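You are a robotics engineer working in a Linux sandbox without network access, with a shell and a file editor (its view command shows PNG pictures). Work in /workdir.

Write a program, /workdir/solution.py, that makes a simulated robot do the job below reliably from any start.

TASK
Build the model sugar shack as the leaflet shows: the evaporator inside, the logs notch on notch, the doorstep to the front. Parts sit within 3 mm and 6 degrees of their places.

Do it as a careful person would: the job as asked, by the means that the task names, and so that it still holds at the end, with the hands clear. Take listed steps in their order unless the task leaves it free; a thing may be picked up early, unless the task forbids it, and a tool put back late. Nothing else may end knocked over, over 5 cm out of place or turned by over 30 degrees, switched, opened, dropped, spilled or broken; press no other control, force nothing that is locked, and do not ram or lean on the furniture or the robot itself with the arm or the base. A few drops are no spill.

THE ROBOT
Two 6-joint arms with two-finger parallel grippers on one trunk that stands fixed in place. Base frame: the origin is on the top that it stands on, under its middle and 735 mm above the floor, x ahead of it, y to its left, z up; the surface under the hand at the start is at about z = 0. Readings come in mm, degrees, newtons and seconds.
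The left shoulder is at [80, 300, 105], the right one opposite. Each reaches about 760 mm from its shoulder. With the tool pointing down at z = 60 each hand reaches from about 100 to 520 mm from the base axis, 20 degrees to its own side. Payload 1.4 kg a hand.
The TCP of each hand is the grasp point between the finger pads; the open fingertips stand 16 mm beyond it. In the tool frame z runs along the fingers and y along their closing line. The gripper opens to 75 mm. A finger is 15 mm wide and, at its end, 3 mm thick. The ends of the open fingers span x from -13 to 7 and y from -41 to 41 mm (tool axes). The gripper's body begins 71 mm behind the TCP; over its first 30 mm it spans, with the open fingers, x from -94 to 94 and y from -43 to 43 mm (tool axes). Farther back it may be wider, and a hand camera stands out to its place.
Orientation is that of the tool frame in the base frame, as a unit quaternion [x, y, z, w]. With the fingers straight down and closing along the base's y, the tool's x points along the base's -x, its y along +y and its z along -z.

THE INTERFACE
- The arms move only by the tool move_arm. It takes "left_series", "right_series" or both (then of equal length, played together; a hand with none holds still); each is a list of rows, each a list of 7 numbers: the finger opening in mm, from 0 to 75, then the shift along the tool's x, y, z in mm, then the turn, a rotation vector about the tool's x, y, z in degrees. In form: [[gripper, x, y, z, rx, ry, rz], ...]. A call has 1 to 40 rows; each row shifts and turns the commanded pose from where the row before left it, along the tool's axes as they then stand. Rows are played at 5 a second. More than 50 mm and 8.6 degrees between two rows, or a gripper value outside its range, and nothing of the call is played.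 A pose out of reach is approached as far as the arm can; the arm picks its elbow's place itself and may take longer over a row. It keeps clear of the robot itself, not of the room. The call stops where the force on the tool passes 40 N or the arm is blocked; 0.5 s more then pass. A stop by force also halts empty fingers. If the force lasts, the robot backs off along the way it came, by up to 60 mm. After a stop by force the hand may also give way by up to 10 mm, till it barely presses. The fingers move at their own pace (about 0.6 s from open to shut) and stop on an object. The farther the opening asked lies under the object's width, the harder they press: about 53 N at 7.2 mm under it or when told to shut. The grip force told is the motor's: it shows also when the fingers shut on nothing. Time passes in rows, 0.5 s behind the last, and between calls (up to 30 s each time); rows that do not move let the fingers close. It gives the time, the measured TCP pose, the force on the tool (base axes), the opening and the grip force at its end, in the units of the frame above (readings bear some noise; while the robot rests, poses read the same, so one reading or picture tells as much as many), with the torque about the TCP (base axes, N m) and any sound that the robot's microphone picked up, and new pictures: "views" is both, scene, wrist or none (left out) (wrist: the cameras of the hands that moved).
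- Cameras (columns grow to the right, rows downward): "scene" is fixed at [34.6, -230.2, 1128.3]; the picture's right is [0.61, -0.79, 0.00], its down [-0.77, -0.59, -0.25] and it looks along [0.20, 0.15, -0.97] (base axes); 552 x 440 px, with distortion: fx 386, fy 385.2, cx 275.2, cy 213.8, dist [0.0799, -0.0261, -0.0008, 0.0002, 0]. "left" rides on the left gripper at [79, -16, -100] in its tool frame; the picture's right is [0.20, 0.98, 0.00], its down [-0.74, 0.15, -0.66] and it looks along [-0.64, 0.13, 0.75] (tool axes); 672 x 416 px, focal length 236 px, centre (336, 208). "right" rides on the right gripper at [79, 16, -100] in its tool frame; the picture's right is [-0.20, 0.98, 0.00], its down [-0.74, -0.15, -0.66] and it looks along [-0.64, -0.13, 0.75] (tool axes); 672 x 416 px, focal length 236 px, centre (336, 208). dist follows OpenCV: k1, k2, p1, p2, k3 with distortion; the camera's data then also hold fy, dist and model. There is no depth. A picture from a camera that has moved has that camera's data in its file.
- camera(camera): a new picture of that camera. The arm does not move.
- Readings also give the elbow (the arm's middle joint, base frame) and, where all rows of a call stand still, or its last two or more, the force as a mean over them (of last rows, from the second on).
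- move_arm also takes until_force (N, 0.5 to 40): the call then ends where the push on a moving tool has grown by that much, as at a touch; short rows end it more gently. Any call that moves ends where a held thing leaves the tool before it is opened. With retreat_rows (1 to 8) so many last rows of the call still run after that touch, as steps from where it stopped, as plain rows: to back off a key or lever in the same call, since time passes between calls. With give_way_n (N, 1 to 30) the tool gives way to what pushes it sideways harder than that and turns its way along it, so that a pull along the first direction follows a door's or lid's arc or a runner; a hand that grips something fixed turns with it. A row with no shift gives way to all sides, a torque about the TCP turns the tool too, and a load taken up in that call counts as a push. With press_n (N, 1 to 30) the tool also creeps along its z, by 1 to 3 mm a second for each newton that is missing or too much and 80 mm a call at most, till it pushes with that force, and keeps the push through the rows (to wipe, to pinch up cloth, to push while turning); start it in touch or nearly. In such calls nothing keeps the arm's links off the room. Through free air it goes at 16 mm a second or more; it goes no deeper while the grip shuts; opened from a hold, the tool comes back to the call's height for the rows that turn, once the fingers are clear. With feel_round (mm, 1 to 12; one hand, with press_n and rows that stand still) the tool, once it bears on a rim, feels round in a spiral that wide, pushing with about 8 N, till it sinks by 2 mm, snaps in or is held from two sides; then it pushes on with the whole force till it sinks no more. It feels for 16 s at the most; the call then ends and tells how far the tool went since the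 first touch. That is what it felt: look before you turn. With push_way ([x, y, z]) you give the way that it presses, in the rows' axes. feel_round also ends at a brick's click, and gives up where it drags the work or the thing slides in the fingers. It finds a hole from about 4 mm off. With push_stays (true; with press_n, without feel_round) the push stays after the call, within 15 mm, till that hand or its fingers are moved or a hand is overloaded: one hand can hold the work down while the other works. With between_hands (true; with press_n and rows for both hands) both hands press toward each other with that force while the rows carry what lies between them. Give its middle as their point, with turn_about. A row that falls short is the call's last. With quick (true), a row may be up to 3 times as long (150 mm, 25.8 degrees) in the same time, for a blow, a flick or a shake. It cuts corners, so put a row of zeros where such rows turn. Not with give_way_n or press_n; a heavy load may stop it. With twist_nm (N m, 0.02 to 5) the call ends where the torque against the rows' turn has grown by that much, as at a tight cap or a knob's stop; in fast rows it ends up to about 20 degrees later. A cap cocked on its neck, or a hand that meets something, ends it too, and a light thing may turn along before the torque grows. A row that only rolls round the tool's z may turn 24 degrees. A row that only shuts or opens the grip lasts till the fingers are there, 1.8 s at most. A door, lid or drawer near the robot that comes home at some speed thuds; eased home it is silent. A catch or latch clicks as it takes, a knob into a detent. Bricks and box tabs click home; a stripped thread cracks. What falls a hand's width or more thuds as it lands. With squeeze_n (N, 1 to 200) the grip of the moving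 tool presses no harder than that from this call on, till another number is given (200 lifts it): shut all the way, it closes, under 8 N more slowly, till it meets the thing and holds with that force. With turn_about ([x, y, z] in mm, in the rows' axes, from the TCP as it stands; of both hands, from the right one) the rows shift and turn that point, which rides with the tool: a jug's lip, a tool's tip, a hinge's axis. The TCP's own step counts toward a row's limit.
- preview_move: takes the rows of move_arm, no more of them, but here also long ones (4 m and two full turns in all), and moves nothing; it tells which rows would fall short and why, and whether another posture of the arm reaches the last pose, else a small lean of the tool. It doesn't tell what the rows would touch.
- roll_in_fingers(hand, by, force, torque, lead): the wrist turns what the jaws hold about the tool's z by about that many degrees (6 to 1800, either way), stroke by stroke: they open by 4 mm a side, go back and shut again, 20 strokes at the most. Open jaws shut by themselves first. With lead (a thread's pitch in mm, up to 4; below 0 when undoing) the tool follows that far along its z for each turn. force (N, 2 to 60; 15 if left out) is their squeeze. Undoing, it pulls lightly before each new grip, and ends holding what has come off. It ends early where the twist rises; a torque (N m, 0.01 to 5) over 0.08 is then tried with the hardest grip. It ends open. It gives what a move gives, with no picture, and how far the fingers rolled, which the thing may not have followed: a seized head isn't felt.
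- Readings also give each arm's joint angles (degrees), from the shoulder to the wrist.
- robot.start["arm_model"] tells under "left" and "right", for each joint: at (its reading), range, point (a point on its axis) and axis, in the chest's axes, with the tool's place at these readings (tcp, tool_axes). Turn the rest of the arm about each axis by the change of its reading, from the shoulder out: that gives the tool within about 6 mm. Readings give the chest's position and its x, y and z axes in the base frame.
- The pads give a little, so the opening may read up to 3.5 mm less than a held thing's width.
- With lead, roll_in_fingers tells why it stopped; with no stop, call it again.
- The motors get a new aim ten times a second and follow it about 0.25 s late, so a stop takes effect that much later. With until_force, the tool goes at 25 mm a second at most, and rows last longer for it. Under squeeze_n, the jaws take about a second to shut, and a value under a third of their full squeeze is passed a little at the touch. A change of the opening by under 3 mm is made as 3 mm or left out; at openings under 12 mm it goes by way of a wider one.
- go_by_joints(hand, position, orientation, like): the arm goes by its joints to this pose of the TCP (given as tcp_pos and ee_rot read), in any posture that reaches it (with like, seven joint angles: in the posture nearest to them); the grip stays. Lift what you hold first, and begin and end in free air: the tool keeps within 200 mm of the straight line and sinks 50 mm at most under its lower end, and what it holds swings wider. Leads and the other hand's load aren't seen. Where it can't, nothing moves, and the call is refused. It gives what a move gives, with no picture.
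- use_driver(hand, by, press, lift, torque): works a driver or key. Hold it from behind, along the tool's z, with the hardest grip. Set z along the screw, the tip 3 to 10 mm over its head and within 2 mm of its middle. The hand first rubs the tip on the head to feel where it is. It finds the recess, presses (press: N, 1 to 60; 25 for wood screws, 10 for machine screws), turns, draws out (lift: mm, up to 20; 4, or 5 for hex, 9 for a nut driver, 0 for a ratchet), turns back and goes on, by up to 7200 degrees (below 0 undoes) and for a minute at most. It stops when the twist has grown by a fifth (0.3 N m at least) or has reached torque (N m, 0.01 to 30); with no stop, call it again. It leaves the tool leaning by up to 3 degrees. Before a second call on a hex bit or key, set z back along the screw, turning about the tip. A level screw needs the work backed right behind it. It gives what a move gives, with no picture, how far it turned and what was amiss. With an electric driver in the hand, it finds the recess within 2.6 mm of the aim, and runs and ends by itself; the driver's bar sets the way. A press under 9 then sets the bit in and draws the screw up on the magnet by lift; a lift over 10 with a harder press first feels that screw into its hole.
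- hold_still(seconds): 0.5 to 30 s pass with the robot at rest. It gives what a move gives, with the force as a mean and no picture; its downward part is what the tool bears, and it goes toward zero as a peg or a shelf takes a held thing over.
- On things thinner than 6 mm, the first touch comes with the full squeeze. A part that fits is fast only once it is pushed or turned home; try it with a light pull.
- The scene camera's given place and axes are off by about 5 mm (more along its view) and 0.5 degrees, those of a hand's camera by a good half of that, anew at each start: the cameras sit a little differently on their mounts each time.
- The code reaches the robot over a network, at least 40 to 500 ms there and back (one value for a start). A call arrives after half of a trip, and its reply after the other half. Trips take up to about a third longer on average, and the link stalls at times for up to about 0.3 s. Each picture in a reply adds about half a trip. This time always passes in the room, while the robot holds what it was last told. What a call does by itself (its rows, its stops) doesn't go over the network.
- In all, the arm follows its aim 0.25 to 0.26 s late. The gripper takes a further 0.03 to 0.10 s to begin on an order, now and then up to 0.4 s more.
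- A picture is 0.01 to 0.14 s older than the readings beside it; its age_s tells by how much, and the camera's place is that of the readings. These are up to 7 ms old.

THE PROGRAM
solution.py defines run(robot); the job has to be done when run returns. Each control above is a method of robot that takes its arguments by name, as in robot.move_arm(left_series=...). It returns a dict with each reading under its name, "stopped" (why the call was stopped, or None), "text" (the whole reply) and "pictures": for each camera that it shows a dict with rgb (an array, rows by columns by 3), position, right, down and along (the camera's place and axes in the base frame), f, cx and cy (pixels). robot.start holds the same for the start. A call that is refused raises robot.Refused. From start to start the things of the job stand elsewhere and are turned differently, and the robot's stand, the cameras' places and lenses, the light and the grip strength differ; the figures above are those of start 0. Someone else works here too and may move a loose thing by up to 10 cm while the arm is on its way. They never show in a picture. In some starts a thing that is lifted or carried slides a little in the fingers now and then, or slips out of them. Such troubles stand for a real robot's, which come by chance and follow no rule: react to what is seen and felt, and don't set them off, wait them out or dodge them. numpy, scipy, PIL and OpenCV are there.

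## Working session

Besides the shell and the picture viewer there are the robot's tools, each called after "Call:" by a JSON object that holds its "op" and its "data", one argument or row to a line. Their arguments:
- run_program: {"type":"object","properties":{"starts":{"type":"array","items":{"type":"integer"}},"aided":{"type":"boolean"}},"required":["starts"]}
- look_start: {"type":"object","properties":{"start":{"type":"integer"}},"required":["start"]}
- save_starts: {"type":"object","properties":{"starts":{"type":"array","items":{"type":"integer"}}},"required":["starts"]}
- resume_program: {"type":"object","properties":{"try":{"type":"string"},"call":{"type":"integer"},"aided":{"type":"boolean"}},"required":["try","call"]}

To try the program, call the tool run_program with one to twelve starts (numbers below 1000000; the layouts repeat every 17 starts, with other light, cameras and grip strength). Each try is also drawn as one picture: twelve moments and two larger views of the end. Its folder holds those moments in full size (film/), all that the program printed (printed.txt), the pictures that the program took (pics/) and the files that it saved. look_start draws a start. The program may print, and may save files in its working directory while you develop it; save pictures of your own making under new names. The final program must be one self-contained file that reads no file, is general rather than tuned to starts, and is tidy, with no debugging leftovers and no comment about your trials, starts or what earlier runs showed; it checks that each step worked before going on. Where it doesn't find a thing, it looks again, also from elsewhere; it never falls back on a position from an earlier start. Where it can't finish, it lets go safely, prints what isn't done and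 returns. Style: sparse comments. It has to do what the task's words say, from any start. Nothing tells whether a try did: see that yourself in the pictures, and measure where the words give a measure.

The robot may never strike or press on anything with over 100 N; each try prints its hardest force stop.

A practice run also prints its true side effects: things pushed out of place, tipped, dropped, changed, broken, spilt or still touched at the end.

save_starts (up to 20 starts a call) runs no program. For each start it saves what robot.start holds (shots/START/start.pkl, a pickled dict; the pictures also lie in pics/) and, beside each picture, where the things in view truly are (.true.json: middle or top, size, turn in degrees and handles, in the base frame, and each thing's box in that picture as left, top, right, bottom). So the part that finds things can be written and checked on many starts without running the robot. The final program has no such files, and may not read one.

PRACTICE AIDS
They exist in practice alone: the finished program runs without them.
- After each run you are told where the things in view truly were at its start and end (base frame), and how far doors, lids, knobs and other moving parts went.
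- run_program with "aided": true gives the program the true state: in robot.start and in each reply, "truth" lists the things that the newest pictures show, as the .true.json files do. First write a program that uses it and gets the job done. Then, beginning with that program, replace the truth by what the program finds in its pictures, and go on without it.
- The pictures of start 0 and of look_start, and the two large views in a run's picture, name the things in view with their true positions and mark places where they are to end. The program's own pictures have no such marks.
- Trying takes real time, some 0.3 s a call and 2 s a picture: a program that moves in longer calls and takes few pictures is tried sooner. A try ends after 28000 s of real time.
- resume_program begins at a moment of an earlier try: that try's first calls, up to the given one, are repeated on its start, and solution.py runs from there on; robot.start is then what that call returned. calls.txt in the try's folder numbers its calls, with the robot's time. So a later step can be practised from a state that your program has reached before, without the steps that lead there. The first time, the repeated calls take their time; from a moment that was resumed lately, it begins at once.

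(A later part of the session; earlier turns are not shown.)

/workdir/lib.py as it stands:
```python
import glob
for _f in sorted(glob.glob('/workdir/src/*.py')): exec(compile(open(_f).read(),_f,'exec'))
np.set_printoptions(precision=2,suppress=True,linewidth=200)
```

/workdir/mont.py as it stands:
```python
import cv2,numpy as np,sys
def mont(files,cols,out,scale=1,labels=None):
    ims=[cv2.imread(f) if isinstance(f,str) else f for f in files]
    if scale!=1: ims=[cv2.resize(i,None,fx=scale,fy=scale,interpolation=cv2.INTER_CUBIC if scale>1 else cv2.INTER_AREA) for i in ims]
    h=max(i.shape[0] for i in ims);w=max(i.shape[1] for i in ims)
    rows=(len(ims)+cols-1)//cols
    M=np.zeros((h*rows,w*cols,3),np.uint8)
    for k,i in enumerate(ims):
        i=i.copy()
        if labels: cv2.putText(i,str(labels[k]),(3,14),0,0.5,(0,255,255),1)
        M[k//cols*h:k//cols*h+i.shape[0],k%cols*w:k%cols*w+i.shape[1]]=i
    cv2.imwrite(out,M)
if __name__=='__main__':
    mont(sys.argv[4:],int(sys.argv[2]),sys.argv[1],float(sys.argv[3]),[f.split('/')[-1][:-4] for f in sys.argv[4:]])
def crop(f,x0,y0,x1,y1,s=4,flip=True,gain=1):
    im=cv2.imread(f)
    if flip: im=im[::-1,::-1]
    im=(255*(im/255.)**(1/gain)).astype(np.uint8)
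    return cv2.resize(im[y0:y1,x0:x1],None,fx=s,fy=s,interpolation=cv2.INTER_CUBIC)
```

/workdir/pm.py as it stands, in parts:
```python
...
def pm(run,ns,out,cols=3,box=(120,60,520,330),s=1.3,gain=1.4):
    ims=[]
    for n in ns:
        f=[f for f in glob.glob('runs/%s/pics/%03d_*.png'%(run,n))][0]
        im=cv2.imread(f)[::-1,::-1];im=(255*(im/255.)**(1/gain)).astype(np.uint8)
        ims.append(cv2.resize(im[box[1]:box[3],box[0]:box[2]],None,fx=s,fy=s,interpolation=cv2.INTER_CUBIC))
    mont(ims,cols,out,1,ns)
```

```bash
cd /workdir; cat src/e_arm.py src/d_belief.py
```

```text
# ---------------------------------------------------------------- the arms

class Zone(Shape):
    """Room that the robot itself wants round its own parts. Some of it is dared when nothing else is left."""
    dared = 0

    def distance(self, points):
        return super().distance(points) + Zone.dared


FINGER_OUTLINE = [(15.1, -5.2, -.1, 2.9), (-11.3, -30.1, 1.1, 7.6), (-50, -61.9, 3, 23.7)]  # z, far x, inner, outer y
LINKS = [Shape([(lathe((38, -25), (38, length + 25), sides=8), 'white')]) for length in (264, 252, 90)]
STAND = Shape([(points, 'dark') for y in (-300, 300) for points in
               (box((22, 98), (y - 102, y + 102), (0, 5)), lathe((40, 0), (48, 70), (48, 150), sides=8) + (60, y, 0))]
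              + [(lathe((56, 0), (56, 38), (38, 75)) - 10 * X, 'dark'),
                 (np.vstack([ring(22, 60, 8) - 10 * X, ring(60, 650, 8) - 130 * X]), 'dark')])
LINK_ZONES = [Zone([(lathe((72, -50), (72, length + 60), sides=8), 'any')]) for length in (264, 252, 90)]
STAND_ZONE = Zone([(box((22, 98), (y - 102, y + 102), (0, 65)), 'any') for y in (-300, 300)]
                  + [(lathe((64, 0), (64, 42), (48, 87)) - 10 * X, 'any'),
                     (np.vstack([ring(36, 60, 8) - 10 * X, ring(70, 650, 8) - 130 * X]), 'any')])
SHOULDER_ZONE, UPPER_ARM_ZONE = (Zone([(points, 'any')]) for points in
                                 (box((-40, 50), 45, (65, 140)), box(35, 45, (-35, 290))))
JOINT_FRICTION, FRICTION_PER_LOAD = np.array([.14, .4, .44, .34, .32, .29]), np.array([0, .03, 0, 0, 0, 0])
JOINT_DROOP = np.array([0, -.06, -.07, 0, 0, 0])
JOINT_SAG = np.array([0, .04, .04, .55, 1.1, 0])
JOINT_TOLERANCE = np.array([.04, .06, .07, .09, .11, .18])
WANDER = spread(.7, .2)


class Trouble(Exception):
    """Something did not go as planned."""


def taper(sections):
    return [np.vstack(pair) for pair in zip(sections, sections[1:])]


def finger_shape(side):
    return Shape([(points, 'dark') for points in taper([box((far, 7), (0, side * thick), (z, z))[::2]
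                                                        for z, far, thick in FINGER])])


def finger_skin(finger):
    fine = finger.skin(3, 300)
    return np.vstack([fine[fine[:, 2] > -10], finger.skin(8, 90)])


def palm_shape(side):
    stalk = np.vstack([box((-20, -8), 9, (-126, -104)), box((66, 78), (-side * 8, -side * 24), (-124, -104))])
    return Shape([(points, 'dark') for points in
                  (box((-92, 3), 48, (-84, -66)), lathe((33, -84), (33, -185), sides=8) - 44 * X,
                   box((66, 101), (0, -side * 32), (-125, -90)), stalk)])


def finger_outline(opening):
    """The fingers as their own camera sees them, and the parts of the hand behind them."""
    fingers, roots = [], [box((-60, 12), 52, (-100, -63))]
    for s in (-1, 1):
        fingers += taper([box((far, 6.4), (s * (opening / 2 + inner), s * (opening / 2 + outer)), (z, z))[::2]
                          for z, far, inner, outer in FINGER_OUTLINE])
        roots.append(box((-62, 8), (s * (opening / 2 - 1), s * (opening / 2 + 28)), (-70, -44)))
    fingers, roots = (Shape([(points, 'dark') for points in solids]) for solids in (fingers, roots))
    fingers.sharp[:] = False
    return fingers, roots


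def read_pose(reply, side):
    return pose(reply[side + '_tcp_pos'], Rotation.from_quat(reply[side + '_ee_rot']).as_matrix())


class Chain:
    """An arm's nominal kinematics, for arrays of joint angles. In its plane, a place is height + 1j * radius."""

    def __init__(self, model, chest):
        self.used = np.array([low < high for low, high in model['range']])
        at, limits, point, axis = (np.array(model[k], float)[self.used] for k in ('at', 'range', 'point', 'axis'))
        self.mirror = -np.sign(axis[0, 2])
        at, self.limits, point = self.mirrored(at), np.sort(self.mirrored(limits.T).T), point + chest
        wrist = point[5] + axis[5] * (axis[5] @ (point[4] - point[5]))
        self.foot = point[0] * (1, 1, 0)
        self.tool = np.array(model['tool_axes']) @ (np.add(model['tcp'], chest) - wrist)
        flat = (np.vstack([point[1:4], wrist]) - self.foot) @ spin(2, -at[0]) @ (1j, 0, 1)
        self.shoulder = flat[0]
        self.links = np.diff(flat) * np.exp(-1j * np.radians(np.cumsum(at[1:4])))

    def mirrored(self, q):
        """Joint readings as angles of the chain, and the other way round."""
        return q * (self.mirror, 1, 1, 1, self.mirror, self.mirror) + (0, 0, 0, 0, 90 - 90 * self.mirror, 0)

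    def flat(self, q):
        links = self.links * np.exp(1j * np.radians(np.cumsum(q[..., 1:4], -1)))
        return self.shoulder + np.cumsum(np.concatenate([0 * links[..., :1], links], -1), -1)

    def bones(self, q):
        """Places of the shoulder, the elbow and the two wrist joints."""
        flat = self.flat(q)[..., None]
        return self.foot + spin(2, -q[..., :1])[..., 0] * flat.imag + Z * flat.real

    def forward(self, q):
        T = np.tile(SAME, q.shape[:-1] + (1, 1))
        T[..., :3, :3] = (spin(2, -q[..., 0]) @ spin(1, q[..., 1:4].sum(-1)) @ spin(0, 90 - q[..., 4])
                          @ spin(2, -q[..., 5]))
        T[..., :3, 3] = self.bones(q)[..., 3, :] + T[..., :3, :3] @ self.tool
        return T

    def inverse(self, T):
        wrist = T[..., :3, 3] - T[..., :3, :3] @ self.tool - self.foot
        swing = -np.arctan2(wrist[..., 1], wrist[..., 0])
        R = spin(2, np.degrees(swing)) @ T[..., :3, :3]
        pitch = np.arctan2(R[..., 0, 2], R[..., 2, 2]) % (2 * np.pi)
        upper, fore, hand = self.links
        span = wrist[..., 2] + 1j * np.hypot(wrist[..., 0], wrist[..., 1]) - self.shoulder - hand * np.exp(1j * pitch)
        bend = (abs(span) ** 2 - abs(upper) ** 2 - abs(fore) ** 2) / (2 * abs(upper * fore))
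        elbow = np.arccos(np.clip(bend, -1, 1)) - np.angle(fore / upper)
        shoulder = np.angle(span / (upper + fore * np.exp(1j * elbow)))
        return np.degrees(np.stack([swing, shoulder, elbow, pitch - shoulder - elbow,
                                    np.arccos(np.clip(-R[..., 1, 2], -1, 1)),
                                    np.arctan2(-R[..., 1, 0], R[..., 1, 1])], -1))

    def torques(self, q):
        """Roughly what the arm's weight puts on each joint, in N m."""
        radius = self.flat(q).imag / 1000
        pitch, lean = np.radians(q[..., 1:4].sum(-1)), np.radians(90 - q[..., 4])
        hand = .46 * np.sin(pitch) * np.cos(lean)
        arm = [(radius[..., j:] - radius[..., j:j + 1]) @ (4.4, 11.8, 7.4, 14.7)[j:] + hand for j in range(3)]
        return np.stack([0 * hand, *arm, -.46 * np.cos(pitch) * np.sin(lean), 0 * hand], -1)

    def own_room(self, q, points):
        """How far each posture's points are from the shoulder and the upper arm."""
        swung = (points - self.foot) @ spin(2, -q[:, 0])
        upper = (swung - (self.shoulder.imag, 0, self.shoulder.real)) @ spin(1, q[:, 1] + np.angle(self.links[0], True))
        room = np.minimum(SHOULDER_ZONE.distance(swung.reshape(-1, 3)), UPPER_ARM_ZONE.distance(upper.reshape(-1, 3)))
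        return room.reshape(len(q), -1).min(1)

    def leeway(self, q):
        """Degrees to the nearest joint limit or awkward posture."""
        limits = np.minimum(q - self.limits[:, 0], self.limits[:, 1] - q).min(-1)
        radius = self.flat(q)[..., 3].imag
        return np.minimum.reduce([limits, q[..., 2] - 18, 70 - abs(q[..., 4] - 90), (radius - 70) / 4])


class Arm:
    """An arm with its hand and camera. Its joints have offsets, sag and play, which are learnt from pictures."""

    def __init__(self, robot, side, belief):
        self.robot, self.side, self.sign = robot, side, 1 if side == 'left' else -1
        self.chain = Chain(robot.start['arm_model'][side], np.array(robot.start['chest position']))
        self.opening, self.held, self.held_width, self.pictures, self.shunned = 75., None, 0, 0, []
        self.parking = np.array([-70. * self.sign, -12, 62, 62, 90, 0])
        self.take(robot.start)
        self.aim, self.looked_at, self.push = self.q, self.q, np.zeros(6)
        self.foot = Frame(belief, None, SAME, spread((5, 5, 3), .6, pose(self.chain.foot)))
        self.flaws = np.r_[np.zeros(6), JOINT_SAG]
        belief.add(self, np.diag(np.r_[1, 1, 1, 1.8, 1.8, 2.5, 0, .05, .05, .2, .4, 0] ** 2))
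        self.tool = Frame(belief, self, SAME, WANDER)
        mount = inv(read_pose(robot.start, side)) @ camera_pose(robot.start['pictures'][side])
        self.camera = Frame(belief, self.tool, mount, spread((1.8, 1.8, 3), .4))
        self.palm, self.fingers = palm_shape(self.sign), [finger_shape(s) for s in (-1, 1)]
        skins = [finger_skin(finger) for finger in self.fingers] + [self.palm.skin(9, 350)]
        self.skin, self.skin_side = np.vstack(skins), np.repeat([-1, 1, 0], [len(skin) for skin in skins])
        self.padding = np.clip(-self.skin[:, 2] / 20, 0, 3)

    def take(self, reply):
        """Joint angles from their readings, refined by the finer reading of the TCP."""
        q = self.chain.mirrored(np.array(reply[self.side + '_joint angles'])[self.chain.used])
        place = self.chain.forward(q)[:3, 3]
        J = (self.chain.forward(q + np.eye(6) / 100)[:, :3, 3] - place) * 100
        self.q = q + J @ np.linalg.solve(J.T @ J + 7 * np.eye(3), reply[self.side + '_tcp_pos'] - place)
        self.reply, self.width = reply, reply[self.side + '_opening']

    def correct(self, error):
        self.flaws = self.flaws + error

    def bent(self, q):
        return q + self.flaws[:6] + self.flaws[6:] * self.chain.torques(q)

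    def placed(self):
        return self.foot.local @ self.chain.forward(self.bent(self.q))

    def jacobian(self):
        q = self.bent(self.q)
        T = self.chain.forward(q)
        turns = np.array([pose_twist(inv(T) @ moved) for moved in self.chain.forward(q + np.eye(6) / 100)]).T * 100
        J = adjoint(inv(T)) @ self.foot.jacobian()
        J[:, self.slot] += np.c_[turns, turns * self.chain.torques(self.q)]
        return J

    def forward(self, q):
        return self.foot.local @ self.chain.forward(self.bent(q)) @ self.tool.local

    def inverse(self, T):
        q = goal = self.chain.inverse(inv(self.foot.local) @ T @ inv(self.tool.local))
        for _ in range(2):
            q = q + goal - self.bent(q)
        return q

    def wander(self):
        """What the model leaves unexplained is renewed as the joints move."""
        keep = .97 * np.exp(-np.linalg.norm(self.q - self.looked_at) / 45)
        self.tool.local = blend(SAME, self.tool.local, keep)
        self.tool.loosen(WANDER * (1 - keep ** 2), keep)
        self.looked_at = self.q

    def link_bodies(self, shapes, q=None):
        bones = carry(self.foot.local, self.chain.bones(self.bent(self.q if q is None else q)))
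        return [(shape, pose(a) @ aligned(Z, b - a)) for shape, a, b in zip(shapes, bones, bones[1:])]

    def hand_bodies(self):
        T = self.tool.placed()
        fingers = [(finger, T @ pose(s * self.width / 2 * Y)) for s, finger in zip((-1, 1), self.fingers)]
        return [(self.palm, T)] + fingers

    def hand_points(self, opening):
        return self.skin + self.skin_side[:, None] * opening / 2 * Y

    def clearance(self, q, obstacles, opening, load=np.zeros((0, 3)), most=25):
        """The room that the arm, the hand and points carried by it have in each posture."""
        bones = carry(self.foot.local, self.chain.bones(self.bent(q)))
        links = np.array([np.interp(np.linspace(.5, 3, 18), range(4), k) for k in np.eye(4)]).T @ bones
        hand = carry(self.forward(q), np.vstack([self.hand_points(opening), load]))
        radii = np.r_[self.padding, np.zeros(len(load)), np.full(links.shape[1], 40)]
        return np.minimum(obstacles.clearance(np.concatenate([hand, links], 1), radii, most),
                          self.chain.own_room(q, hand[:, ::5]))

    def check(self, reply, aim):
        """Take in the reply to a move, and make sure that the arm and its load have arrived."""
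        self.take(reply)
        self.aim = aim
        distance, angle = gap(self.chain.forward(aim), self.chain.forward(self.q))
        if reply['stopped'] or distance > 35 or angle > 8:
            self.aim = self.q
            self.relax()
            raise Trouble(f"the {self.side} arm stopped: {reply['stopped'] or 'it fell short'}")
        if self.has_dropped():
            raise Trouble(f'the {self.held.kind.name} slipped out of the fingers')

    def parked(self):
        return abs(self.q - self.parking).max() < 4

    def has_dropped(self):
        return self.held and self.width < self.held_width - 5.5

    def play(self, aims, **options):
        T = self.chain.forward(np.array([self.aim] + aims))
        steps = [pose_twist(inv(A) @ B) for A, B in zip(T, T[1:])]
        rows = [[float(v) for v in (self.opening, *step[:3], *np.degrees(step[3:]))] for step in steps]
        return self.robot.move_arm(**{self.side + '_series': rows, 'views': 'none', **options})

    def send(self, aims, **options):
        """Command the joints through these angles, a row each."""
        for first in range(0, len(aims), 40):
            batch = aims[first:first + 40]
            self.check(self.play(batch, **options), batch[-1])

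    def aim_at(self, aim):
        """Give the motors exactly these angles, close to where they stand."""
        T, like = self.chain.forward(aim), np.zeros(len(self.chain.used))
        like[self.chain.used] = self.chain.mirrored(aim)
        try:
            return self.robot.go_by_joints(hand=self.side, position=T[:3, 3].tolist(), like=like.tolist(),
                                           orientation=Rotation.from_matrix(T[:3, :3]).as_quat().tolist())
        except self.robot.Refused:
            return self.play(list(np.linspace(self.aim, aim, 4)[1:]))

    def relax(self):
        aim = self.q + JOINT_DROOP
        self.take(self.aim_at(aim))
        self.aim = aim

    def travel(self, path, pace=38):
        aims = []
        for a, b in zip([self.aim] + list(path), path):
            T = self.chain.forward(np.linspace(a, b, 9))
            distance, angle = np.max([gap(A, B) for A, B in zip(T, T[1:])], 0) * 8
            aims += list(np.linspace(a, b, 2 + int(max(distance / pace, angle / 7.5, abs(b - a).max() / 9)))[1:])
        before = aims[-2] if len(aims) > 1 else self.aim
        self.send(aims[:-1] + [aims[-1] + (before - aims[-1]) * share for share in (.3, 0)])
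        self.push[:] = 0
        self.nudge(path[-1])

    def nudge(self, goal):
        """One closed-loop step of the joints toward the goal, against their friction."""
        error, before = goal - self.q, self.q
        way = np.sign(error) * (abs(error) > JOINT_TOLERANCE)
        friction = JOINT_FRICTION + FRICTION_PER_LOAD * abs(self.chain.torques(goal)) + .2 * np.minimum(abs(error), 1.3)
        self.push *= self.push * way > 0
        aim = np.clip(goal + way * friction + self.push + JOINT_DROOP, *(self.chain.limits + (.2, -.2)).T)
        self.check(self.aim_at(aim), aim)
        stuck = (self.q - before) * way < .3 * abs(error)
        self.push = np.clip(self.push + .12 * way, -.5, .5) * stuck

    def miss(self, T, thing=None):
        """How far the fingertips, or the corners of the held thing, are from where tool pose T would put them."""
        points = carry(thing.local, thing.kind.shape.corners) if thing else box(7, self.width / 2, (0, TIP))
        off = carry(self.tool.placed(), points) - carry(T, points)
        return np.linalg.norm(off * ((1, 1, .4) if thing else 1), axis=1).max()

    def above(self, T):
        """How much higher any corner of the held thing is than tool pose T would put it."""
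        corners = carry(self.held.local, self.held.kind.shape.corners)
        return (carry(self.tool.placed(), corners) - carry(T, corners))[:, 2].max()

    def settle(self, T, tolerance, tries, thing=None):
        for _ in range(tries):
            if self.miss(T, thing) > tolerance:
                self.nudge(self.inverse(T))

    def follow(self, tool, start, end):
        """Move along the poses tool(height), in steps that are the shorter the lower it is."""
        count = int(np.ceil(abs(np.log((end + 12) / (start + 12))) / .3))
        for height in np.geomspace(start + 12, end + 12, count + 1)[1:] - 12:
            self.nudge(self.inverse(tool(height)))

    def rise(self, by):
        start = self.tool.placed()
        if self.chain.leeway(self.inverse(shifted(start, by * Z))) > 1:
            self.follow(lambda height: shifted(start, height * Z), 0, by)

    def grip(self, opening):
        self.opening = float(np.clip(opening, 0, 75))
        self.send([self.aim] * 2)

    def picture(self):
        self.send([self.aim], views='wrist')
        self.wander()
        self.pictures += 1
        return self.reply['pictures'][self.side]
# ---------------------------------------------------------------- estimating poses

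class Belief:
    """One Kalman filter over the errors of the arms, the cameras and the things."""

    def __init__(self):
        self.P = np.zeros((0, 0))
        self.members = []

    def add(self, member, covariance):
        member.slot = np.arange(len(covariance)) + len(self.P)
        self.members.append(member)
        self.P = block_diag(self.P, covariance)

    def remove(self, member):
        self.members.remove(member)
        self.P = np.delete(np.delete(self.P, member.slot, 0), member.slot, 1)
        for other in self.members:
            other.slot = other.slot - len(member.slot) * (other.slot > member.slot[0])

    def doubt(self, J):
        return J @ self.P @ J.T

    def renew(self, member, J, noise):
        """The member's error becomes J times all errors, plus noise."""
        self.P[member.slot] = J @ self.P
        self.P[:, member.slot] = self.P @ J.T
        self.P[np.ix_(member.slot, member.slot)] += noise

    def update(self, J, information, pull):
        """Take in a measurement, given as its information and that times its residual."""
        cross = self.P @ J.T
        gain = cross @ np.linalg.inv(np.eye(len(J)) + information @ J @ cross)
        self.P -= gain @ information @ cross.T
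        self.P = (self.P + self.P.T) / 2
        errors = gain @ pull
        for member in self.members:
            member.correct(errors[member.slot])


class Frame:
    """An uncertain pose relative to a parent (None for the table); its error is taken along its own axes."""

    def __init__(self, belief, parent, local, covariance):
        self.belief, self.parent, self.local = belief, parent, local
        belief.add(self, covariance)

    def correct(self, error):
        self.local = self.local @ twist_pose(error)

    def placed(self):
        return self.parent.placed() @ self.local if self.parent else self.local

    def jacobian(self):
        J = adjoint(inv(self.local)) @ self.parent.jacobian() if self.parent else np.zeros((6, len(self.belief.P)))
        J[:, self.slot] += np.eye(6)
        return J

    def seen_from(self, other):
        """Its pose in the other's frame, and that pose's Jacobian."""
        if other is None:
            return self.placed(), self.jacobian()
        T = inv(other.placed()) @ self.placed()
        return T, self.jacobian() - adjoint(inv(T)) @ other.jacobian()

    def attach(self, parent, noise):
        self.local, J = self.seen_from(parent)
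        self.parent = parent
        self.belief.renew(self, J, noise)

    def loosen(self, noise, keep=1.):
        self.belief.renew(self, keep * np.eye(len(self.belief.P))[self.slot], noise)

    def constrain(self, other, T, covariance):
        """Learn that its pose in the other's frame is near T."""
        now, J = self.seen_from(other)
        information = np.linalg.inv(covariance)
        self.belief.update(J, information, information @ pose_twist(inv(now) @ T))
```

```bash
cd /workdir; cat pm.py; python3 -c "
from pm import pm
pm('027_start109',[912,930,933,947,956,962,966,970],'/tmp/m.png',2,None,1.3)"; ls runs/027_start109; ls runs/027_start109/film
```

```text
import sys,glob,cv2,numpy as np
from mont import mont
def pm(run,ns,out,cols=3,box=(120,60,520,330),s=1.3,gain=1.4):
    ims=[]
    for n in ns:
        f=[f for f in glob.glob('runs/%s/pics/%03d_*.png'%(run,n))][0]
        im=cv2.imread(f)[::-1,::-1];im=(255*(im/255.)**(1/gain)).astype(np.uint8)
        ims.append(cv2.resize(im[box[1]:box[3],box[0]:box[2]],None,fx=s,fy=s,interpolation=cv2.INTER_CUBIC))
    mont(ims,cols,out,1,ns)
calls.txt
film
film.png
ov
pics
printed.txt
snap
solution.py
trace.txt
00_0s.png
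01_53s.png
02_101s.png
03_141s.png
04_223s.png
05_353s.png
06_538s.png
07_698s.png
08_861s.png
09_1006s.png
10_1239s.png
11_1468s.pngTraceback (most recent call last):
  File "<string>", line 3, in <module>
    pm('027_start109',[912,930,933,947,956,962,966,970],'/tmp/m.png',2,None,1.3)
    ~~^^^^^^^^^^^^^^^^^^^^^^^^^^^^^^^^^^^^^^^^^^^^^^^^^^^^^^^^^^^^^^^^^^^^^^^^^^
  File "/workdir/pm.py", line 8, in pm
    ims.append(cv2.resize(im[box[1]:box[3],box[0]:box[2]],None,fx=s,fy=s,interpolation=cv2.INTER_CUBIC))
                             ~~~^^^
TypeError: 'NoneType' object is not subscriptable
```

View /tmp/m.png

```text
The path /tmp/m.png does not exist. Please provide a valid path.
```

```bash
cd /workdir; python3 -c "
from pm import pm
pm('027_start109',[912,930,933,947,956,962,966,970],'/tmp/m.png',2,(0,0,672,416),1.2)"; cat runs/027_start109/printed.txt | tail -20; sed -n 800,870p runs/027_start109/calls.txt | cut -c1-200
```

```text
the evaporator is not where it was
the barrel is not where it was
the base is not where it was
the base is not where it was
the base is not where it was
The sugar shack is built.
800 1068.3 s go_by_joints
801 1069.2 s go_by_joints
802 1070.1 s go_by_joints
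803 1070.9 s move_arm
804 1076.7 s move_arm
805 1077.6 s go_by_joints
806 1085.2 s move_arm
807 1086.2 s go_by_joints
808 1087.3 s move_arm
809 1088.2 s move_arm
810 1089.9 s go_by_joints
811 1090.8 s go_by_joints
812 1091.7 s go_by_joints
813 1092.6 s go_by_joints
814 1093.4 s go_by_joints
815 1094.3 s go_by_joints
816 1095.6 s move_arm
817 1096.5 s go_by_joints
818 1097.3 s go_by_joints
819 1098.2 s go_by_joints
820 1099.1 s go_by_joints
821 1099.9 s move_arm
822 1104.2 s move_arm
823 1105.0 s go_by_joints
824 1105.9 s move_arm
825 1107.7 s go_by_joints
826 1108.6 s go_by_joints
827 1109.5 s go_by_joints
828 1110.3 s move_arm
829 1112.3 s go_by_joints
830 1113.2 s go_by_joints
831 1114.0 s go_by_joints
832 1114.9 s go_by_joints
833 1115.8 s go_by_joints
834 1116.6 s go_by_joints
835 1117.5 s go_by_joints
836 1118.4 s go_by_joints
837 1119.2 s go_by_joints
838 1120.1 s go_by_joints
839 1121.0 s go_by_joints
840 1121.9 s go_by_joints
841 1122.8 s go_by_joints
842 1123.7 s go_by_joints
843 1124.5 s go_by_joints
844 1125.4 s move_arm
845 1127.6 s go_by_joints
846 1128.9 s move_arm
847 1129.8 s go_by_joints
848 1130.7 s go_by_joints
849 1131.5 s go_by_joints
850 1132.4 s go_by_joints
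851 1133.3 s go_by_joints
852 1134.2 s move_arm
853 1138.4 s move_arm
854 1139.3 s go_by_joints
855 1140.5 s move_arm
856 1141.4 s move_arm
857 1142.8 s go_by_joints
858 1143.6 s go_by_joints
859 1144.5 s go_by_joints
860 1145.4 s go_by_joints
861 1146.2 s go_by_joints
862 1147.5 s move_arm
863 1148.4 s go_by_joints
864 1149.2 s go_by_joints
865 1150.1 s go_by_joints
866 1151.0 s go_by_joints
867 1151.9 s move_arm
868 1155.4 s move_arm
869 1156.3 s go_by_joints
870 1157.2 s move_arm
```

View /tmp/m.png

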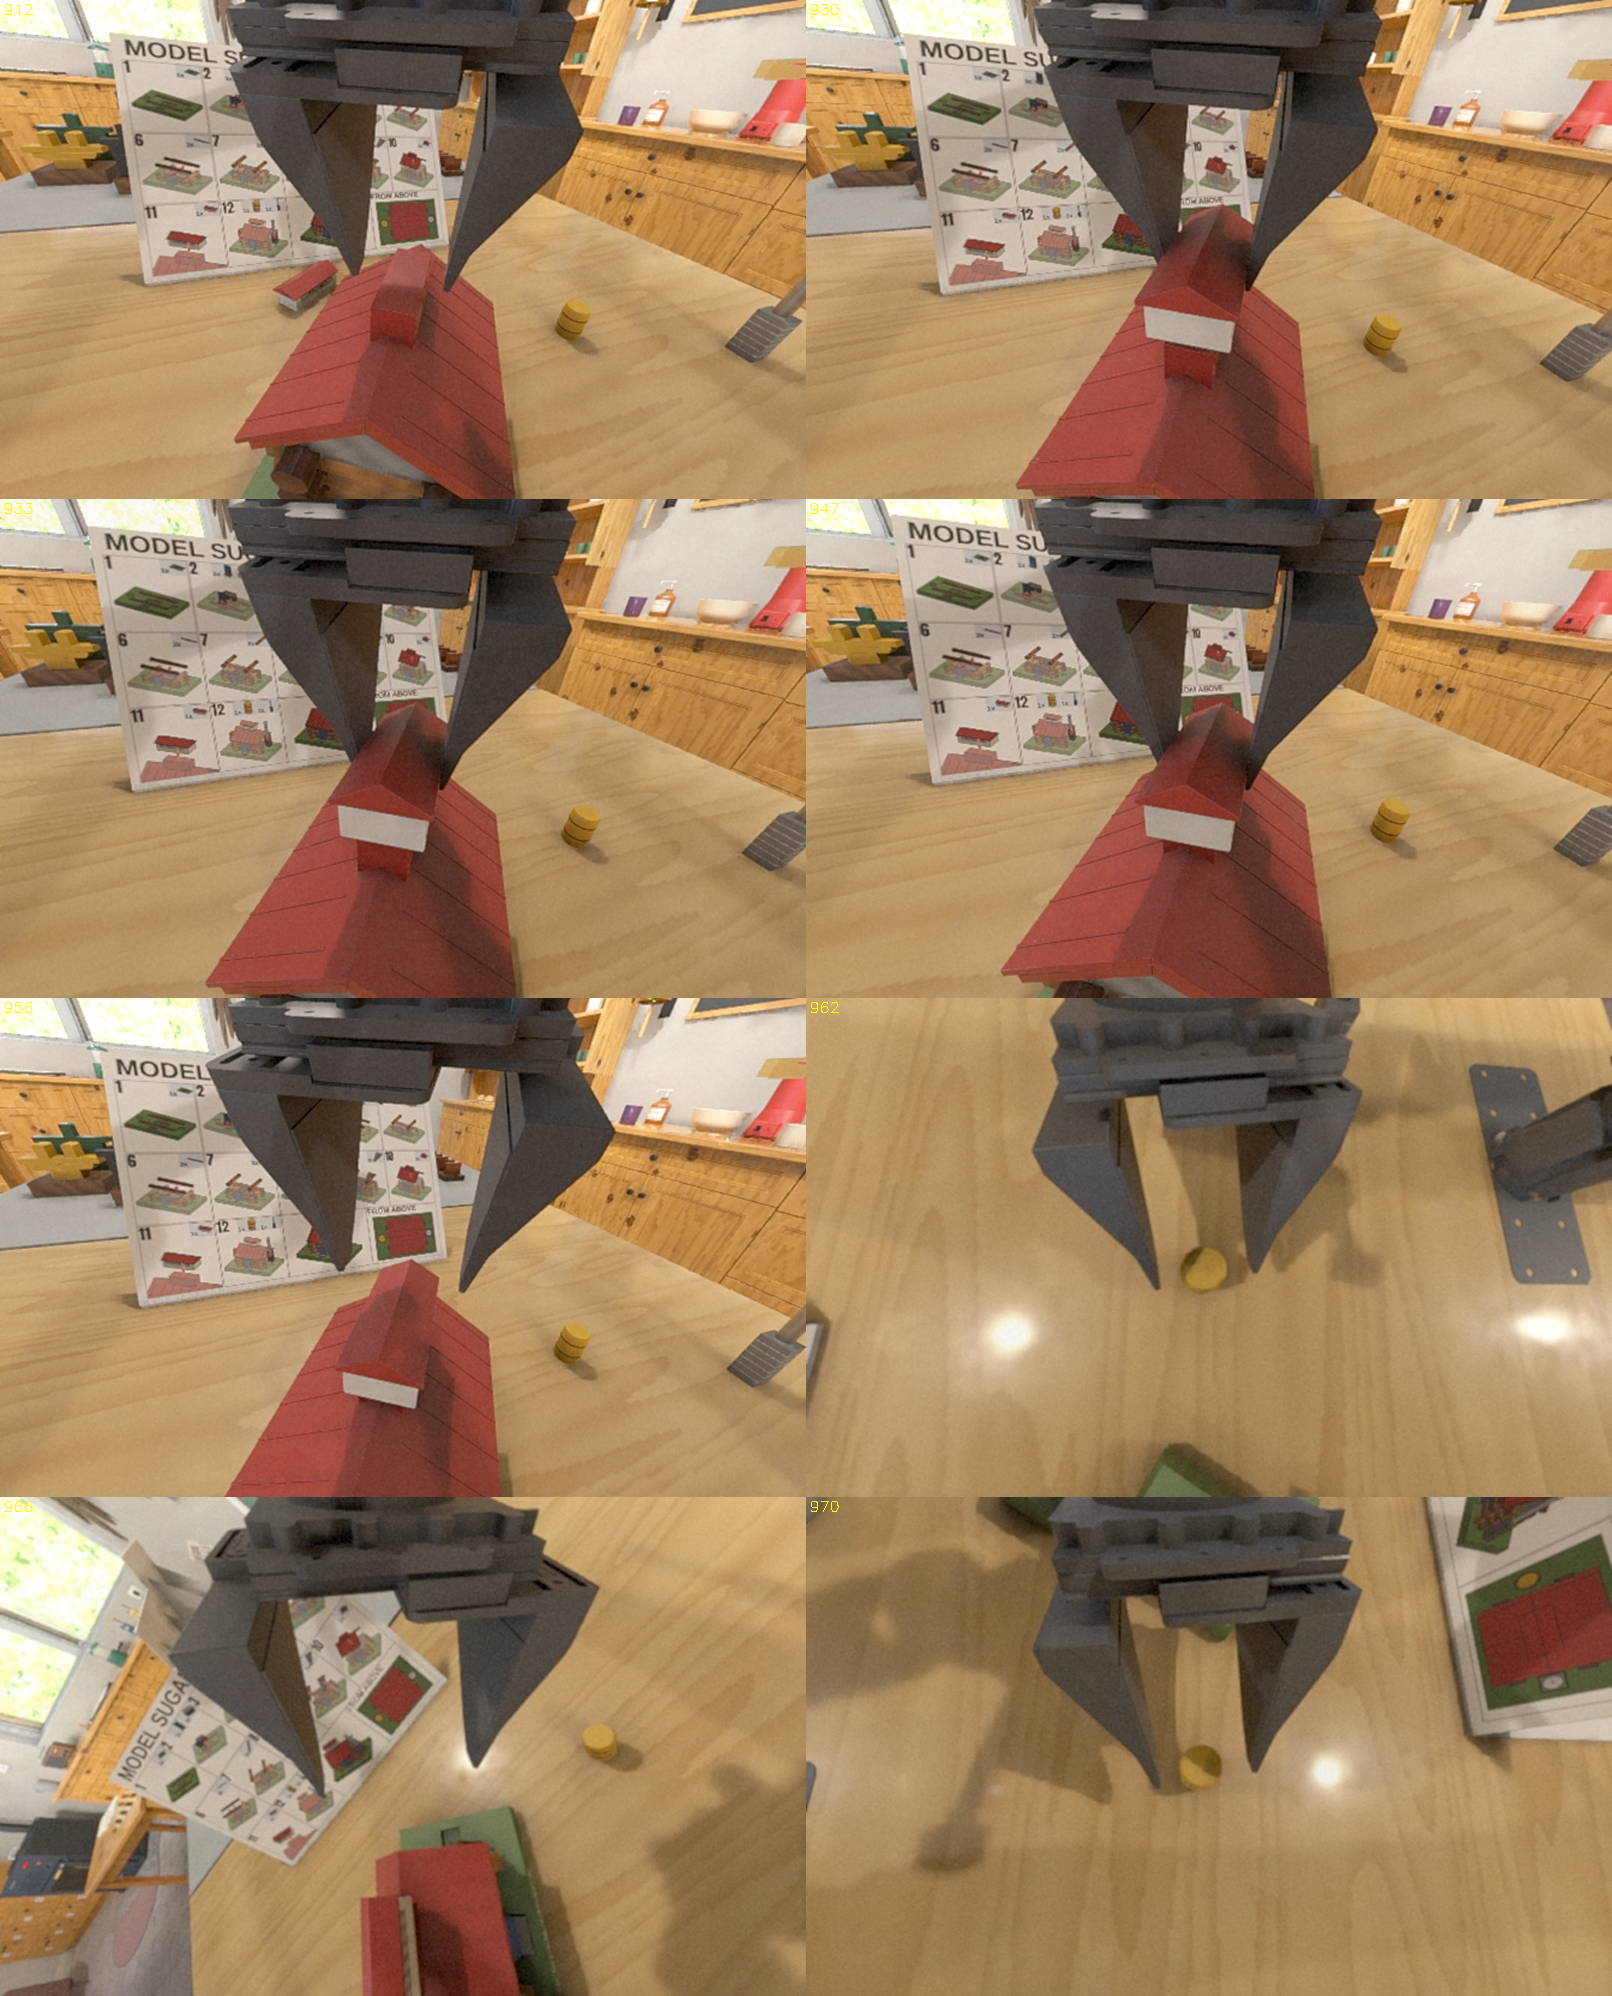

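```bash
cd /workdir; cat t75.py; cat sn.py; python3 t75.py 027_start109 140 141 142 143 144 2>&1 | tail -60
```

```text
from sn import *
import sys
run=sys.argv[1];ims=[]
for n in map(int,sys.argv[2:]):
    s=get(run,n);S=s.S;base=s.B.base;view=S.view(s.picture,s.camera);T,J=base.seen_from(s.camera)
    print('#',n,'prior sd',np.sqrt(np.diag(S.belief.doubt(J)))[:3],'tool',np.sqrt(np.diag(S.belief.doubt(base.seen_from(s.arm.tool)[1])))[:3])
    whole=S.match(view,base)
    if whole is None: print('none');continue
    print(' whole m%.2f n%d'%(whole.match,whole.count),tw(inv(T)@whole.frame))
    group=S.group(base);bodies=[(k.shape,whole.frame@U) for k,U in S.parts(base)];hiders=S.hiders(view,group)
    for i,t in enumerate(group):
        prior=S.belief.doubt(t.seen_from(base)[1])+spread(.5,.3);others=view.near([bodies[i]],bodies[:i]+bodies[i+1:]+hiders)
        f=view.fit([(t.kind.shape,SAME)],bodies[i][1],prior,others,3)
        if f and f.count>15: print('   ',i-1,t.kind.name,'m%.2f n%d'%(f.match,f.count),werr(inv(whole.frame)@f.frame,inv(whole.frame)@bodies[i][1]))
    whole.thing=1;ims.append(draw(view,[whole],s=2)[500:,300:1050])
mont(ims,2,'/tmp/b.png')
import os;os.environ.setdefault('OMP_NUM_THREADS','1');os.environ.setdefault('OPENBLAS_NUM_THREADS','1')
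import lib,snap
from lib import *
from mont import mont
from replay import draw,yaw
def get(run,n):
    s=Fit(**snap.load(vars(lib),'/workdir/runs/%s/snap/%03d.pkl'%(run,n)));s.picture['rgb']=cv2.imdecode(s.picture['rgb'],1);s.S=s.B.scene
    s.arm=next((a for a in s.S.arms if a.camera is s.camera),None);return s
def tw(T): v=pose_twist(T);return np.r_[v[:3],np.degrees(v[3:])]
def werr(A,T): return np.r_[A[:3,3]-T[:3,3],np.degrees(Rotation.from_matrix(A[:3,:3]@T[:3,:3].T).as_rotvec())]
def crop(view,fit,s=4,pad=25,dots=True,size=None):
    P=fit.edges['pixels'];lo=np.maximum(P.min(0)-pad,0).astype(int);hi=np.minimum(P.max(0)+pad,(view.width,view.height)).astype(int)
    if size: s=size/(hi-lo).max()
    im=cv2.resize(view.rgb[lo[1]:hi[1],lo[0]:hi[0],::-1].astype(np.uint8),None,fx=s,fy=s,interpolation=cv2.INTER_CUBIC)
    if dots:
        for p,m in zip(P,fit.matched): cv2.circle(im,tuple(np.int32(((p-lo+.5)*s-.5)*16)),20,(255,255,0) if m else (255,0,255),-1,cv2.LINE_AA,4)
    im=im[::-1,::-1]
    if size: im=np.pad(im,((0,size+2-im.shape[0]),(0,size+2-im.shape[1]),(0,0)))
    return im.copy()
# 140 prior sd [1.04 0.96 1.16] tool [1.1  1.01 1.21]
 whole m0.86 n81 [-1.57  0.29  0.91  0.2   0.27 -0.16]
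    -1 base m0.88 n65 [-0.07  0.09  0.02  0.04  0.09 -0.02]
# 141 prior sd [1.15 1.17 0.88] tool [1.17 1.17 0.93]
 whole m0.92 n303 [-0.02  0.03  0.55 -0.18 -0.07  0.18]
    -1 base m0.87 n196 [ 0.08  0.11 -0.04  0.15  0.02  0.04]
    3 cupola m0.90 n178 [-0.03  0.27 -0.17 -0.15 -0.08  0.01]
    8 roof m1.00 n136 [-0.04 -0.26 -0.03  0.13 -0.03  0.09]
    14 door m0.93 n40 [-0.02  0.12  0.01 -0.01 -0.01  0.  ]
# 142 prior sd [1.01 1.   1.13] tool [1.06 1.04 1.16]
none
# 143 prior sd [0.71 0.69 1.07] tool [0.81 0.78 1.12]
none
# 144 prior sd [0.81 0.85 0.89] tool [0.82 0.87 0.92]
 whole m0.55 n305 [ 0.36  0.99  0.95 -0.4  -0.49  0.57]
    -1 base m0.73 n109 [ 0.61 -0.61 -0.02 -0.05  0.07 -0.13]
    0 long log m0.74 n22 [-1.65 -0.17  0.05 -0.   -0.07  0.07]
    4 long log m0.73 n26 [-2.19 -0.19  0.19  0.01 -0.04  0.09]
    8 roof m0.61 n331 [ 0.14 -0.11 -0.17  0.09  0.35 -0.18]
```

```bash
cd /workdir; cat ghost.py | head -80; cat t73.py; sed -n 1,60p src/a_geom.py >/dev/null; grep -n "class Obstacles" -A32 src/a_geom.py
```

```text
"replay the pictures of a plain try through the program, with a mock arm between the pictures"
import os,sys;os.environ['OMP_NUM_THREADS']='1';os.environ['OPENBLAS_NUM_THREADS']='1'
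sys.path.insert(0,'/workdir')
import mock,lib,pickle,numpy as np,cv2,glob,json
from multiprocessing import Pool
class Done(BaseException): pass
class Mock(mock.Mock):
    def __init__(s,d):
        super().__init__(int(d.split('start')[-1]));s.k=0
        s.files=sorted(glob.glob(d+'/pics/*.png'),key=lambda f:int(os.path.basename(f).split('_')[0]))[3:]
        s.M={c:lib.inv(lib.read_pose(s.start,c))@lib.camera_pose(s.start['pictures'][c]) for c in s.cmd}
        for c in s.start['pictures']: s.start['pictures'][c]['rgb']=cv2.imread(d+'/pics/000_%s.png'%c)[:,:,::-1].copy()
    def peek(s):
        if s.k>=len(s.files): raise Done
        f=s.files[s.k];p=json.load(open(f[:-4]+'.json'));c=f.split('_')[-1][:-4]
        return f,p,c,s.ch[c].inverse(lib.camera_pose(p)@lib.inv(s.M[c]))
    def reply(s,cams=()):
        if not cams: return super().reply()
        f,p,c,q=s.peek();d=lib.gap(s.ch[c].forward(q),s.ch[c].forward(s.q[c]))
        s.g_['say']('  PIC',os.path.basename(f),'off %.0f mm %.0f deg'%d,'' if c in cams else 'OTHER ARM')
        if c not in cams or (d[0]>s.far or d[1]>s.far/2) and not s.forced: print('diverged at',f,d);raise Done
        s.k+=1;s.cmd[c]=s.ch[c].forward(q);s.q[c]=q;s.g_['B'].arms[c=='right'].aim=q;o=super().reply()
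        p['rgb']=cv2.imread(f)[:,:,::-1].copy();o['pictures']={c:p};return o
def f(d):
    d=os.path.abspath(d);R=Mock(d);R.far=float(os.environ.get('FAR',60));R.forced=0;g={};R.g_=g
    exec(compile(open(os.environ.get('SOL',d+'/solution.py')).read(),'sol','exec'),g);os.chdir(d)
    take=g['Builder'].take
    def t(s,gr,*a): R.block=gr.width-1;return take(s,gr,*a)
    g['Builder'].take=t
    def forced(s,kinds,test):
        R.forced=1
        while test(R.peek()[1]):
            _,p,c,q=R.peek();arm=s.arms[c=='right'];o=s.other(arm)
            for a,x in ((arm,q),(o,o.parking)): R.cmd[a.side]=a.chain.forward(x);R.q[a.side]=a.aim=x;a.take(R.reply())
            if not arm.held: arm.opening=R.g[c]=75.
            s.look(arm,set(kinds)&set(s.scene.missing()))
        R.forced=0
    def search(s,kinds,*a): forced(s,kinds,lambda p:p['position'][2]>275);s.scene.drop_surplus()
    g['Builder'].search=search
    def inspect(s,log):
        for _ in range(4):
            if log not in s.scene.things or log.doubted or not log.roll_unsure(): break
            n=[0]
            forced(s,(),lambda p:p['position'][2]>165 and (n.__setitem__(0,n[0]+1) or n[0]<2))
        log.disturbed=False
    g['Builder'].inspect=inspect
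    init=g['Site'].__init__;first=[0]
    def site(s,arms,kind,places,taking,*a):
        init(s,arms,kind,places,taking,*a)
        if taking and all(t is not None and np.allclose(T,t.placed()) for T,t in places):
            P=[]
            for j in range(2): R.k+=j;P.append(R.peek());R.k-=j
            _,p,c,q=P[1] if P[0][2]==P[1][2] and np.linalg.norm(np.subtract(P[0][1]['position'],P[1][1]['position']))<40 else P[0]
            arm=arms[c=='right'];W=arm.forward(q)
            for i,(T,t) in enumerate(places):
                U=T@s.grasps;d=np.linalg.norm((U-W)[:,:2,3],axis=1);a=np.degrees(np.linalg.norm((U-W)[:,:3,:3],axis=(1,2))/2**.5)
                bad=np.where((d>(7 if p is P[1][1] else 25))|(a>6),np.inf,0);s.costs[i]+=np.concatenate([bad if x is arm else bad+np.inf for x in arms])
            s.least=s.costs.min(0)
    g['Site'].__init__=site
    put=g['Builder'].put
    def p_(s,arm,step,frame):
        if frame is None: step.seat=step.kind.laid(arm.forward(R.peek()[3])@arm.held.local)
        return put(s,arm,step,frame)
    g['Builder'].put=p_
    look=g['Builder'].look
    def l_(s,arm,kinds=(),focus=()):
        v=look(s,arm,kinds,focus)
        if not arm.held and len(focus)==1 and focus[0].parent is None and R.peek()[1]['position'][2]>275: focus[0].seen_in=None
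        return v
    g['Builder'].look=l_
    exec(open('/workdir/spy.py').read().replace("exec(open('/workdir/cfg.py').read(),cfg)","0"),g)
    try: g['spy_run'](R)
    except Done: pass
    print(d,R.k,len(R.files),flush=True)
if __name__=='__main__':
    with Pool(2,maxtasksperchild=1) as p: p.map(f,[os.path.abspath(a) for a in sys.argv[1:]],1)
from plantest import *
import json
B=setup(1);S=B.scene;arm=B.arms[0]
base=B.base;y=yaw(base.local);print(base.local[:3,3],y)
for st in B.steps[:13]:
    t=S.loose(st.kind)[0];t.parent,t.local,t.seat=base,st.seat,st.seat;st.thing=t
def tool(n):
    p=json.load(open('runs/027_start103/pics/%03d_left.json'%n));return camera_pose(p)@inv(arm.camera.local)
A,C=tool(638),tool(641);print(A[:3,3],C[:3,3],gap(A,C))
qa,qc=arm.chain.inverse(A),arm.chain.inverse(C);print(qa,qc,arm.chain.leeway(np.array([qa,qc])))
arm.flaws[:]=0
st=B.steps[13];seat=base.local@st.seat;print('seat',seat[:3,3])
for lift in (16,22,29):
    log=S.loose(LONG_LOG)[0] if not arm.held else arm.held
    arm.q=qa;T=shifted(seat,lift*Z);A2=shifted(A,(T@pose((22,0,0)))[:3,3]*0)
    # tool relative to log from the two poses
    log.parent=arm.tool;mid=(A[:3,3]+C[:3,3])/2
    off=T[:3,3]-mid;off[2]=T[2,3]+10-A[2,3]
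    A2,C2=shifted(A,off),shifted(C,off);qa,qc=arm.inverse(A2),arm.inverse(C2);arm.q=qa
    log.local=inv(A2)@T;arm.held=log;arm.held_width=18;arm.width=17
    ob=Obstacles([(STAND_ZONE,SAME)]+S.bodies([log]));path=find_path(arm,qc,ob,S.rng)
    q=postures_along([qa]+path);load=carry(log.local,log.kind.skin)
    print(lift,len(path),'tcp z',arm.forward(q)[::6,2,3].round(),'\n room',arm.clearance(q,ob,17,load)[::6].round())
188:class Obstacles:
189-    """The table and bodies (shape, pose) on it."""
190-
191-    def __init__(self, bodies):
192-        corners = [carry(T, shape.corners) for shape, T in bodies]
193-        self.bodies = [(shape, inv(T)) for shape, T in bodies]
194-        self.low, self.high = np.array([c.min(0) for c in corners]), np.array([c.max(0) for c in corners])
195-
196-    def clearance(self, balls, radii, most, table=True):
197-        """The room, up to most, that each set of balls has."""
198-        points, radii = balls.reshape(-1, 3), np.broadcast_to(radii, balls.shape[:2]).ravel()
199-        room = np.minimum(points[:, 2] - radii if table else np.inf + radii, most)
200-        low, high = points - (radii + most)[:, None], points + (radii + most)[:, None]
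201-        for i in np.flatnonzero(((self.low < high.max(0)) & (self.high > low.min(0))).all(1)):
202-            near = np.flatnonzero(low[:, 2] < self.high[i, 2])
203-            near = near[((low[near] < self.high[i]) & (high[near] > self.low[i])).all(1)]
204-            if len(near):
205-                shape, back = self.bodies[i]
206-                room[near] = np.minimum(room[near], shape.distance(carry(back, points[near])) - radii[near])
207-        return room.reshape(balls.shape[:2]).min(1)
```

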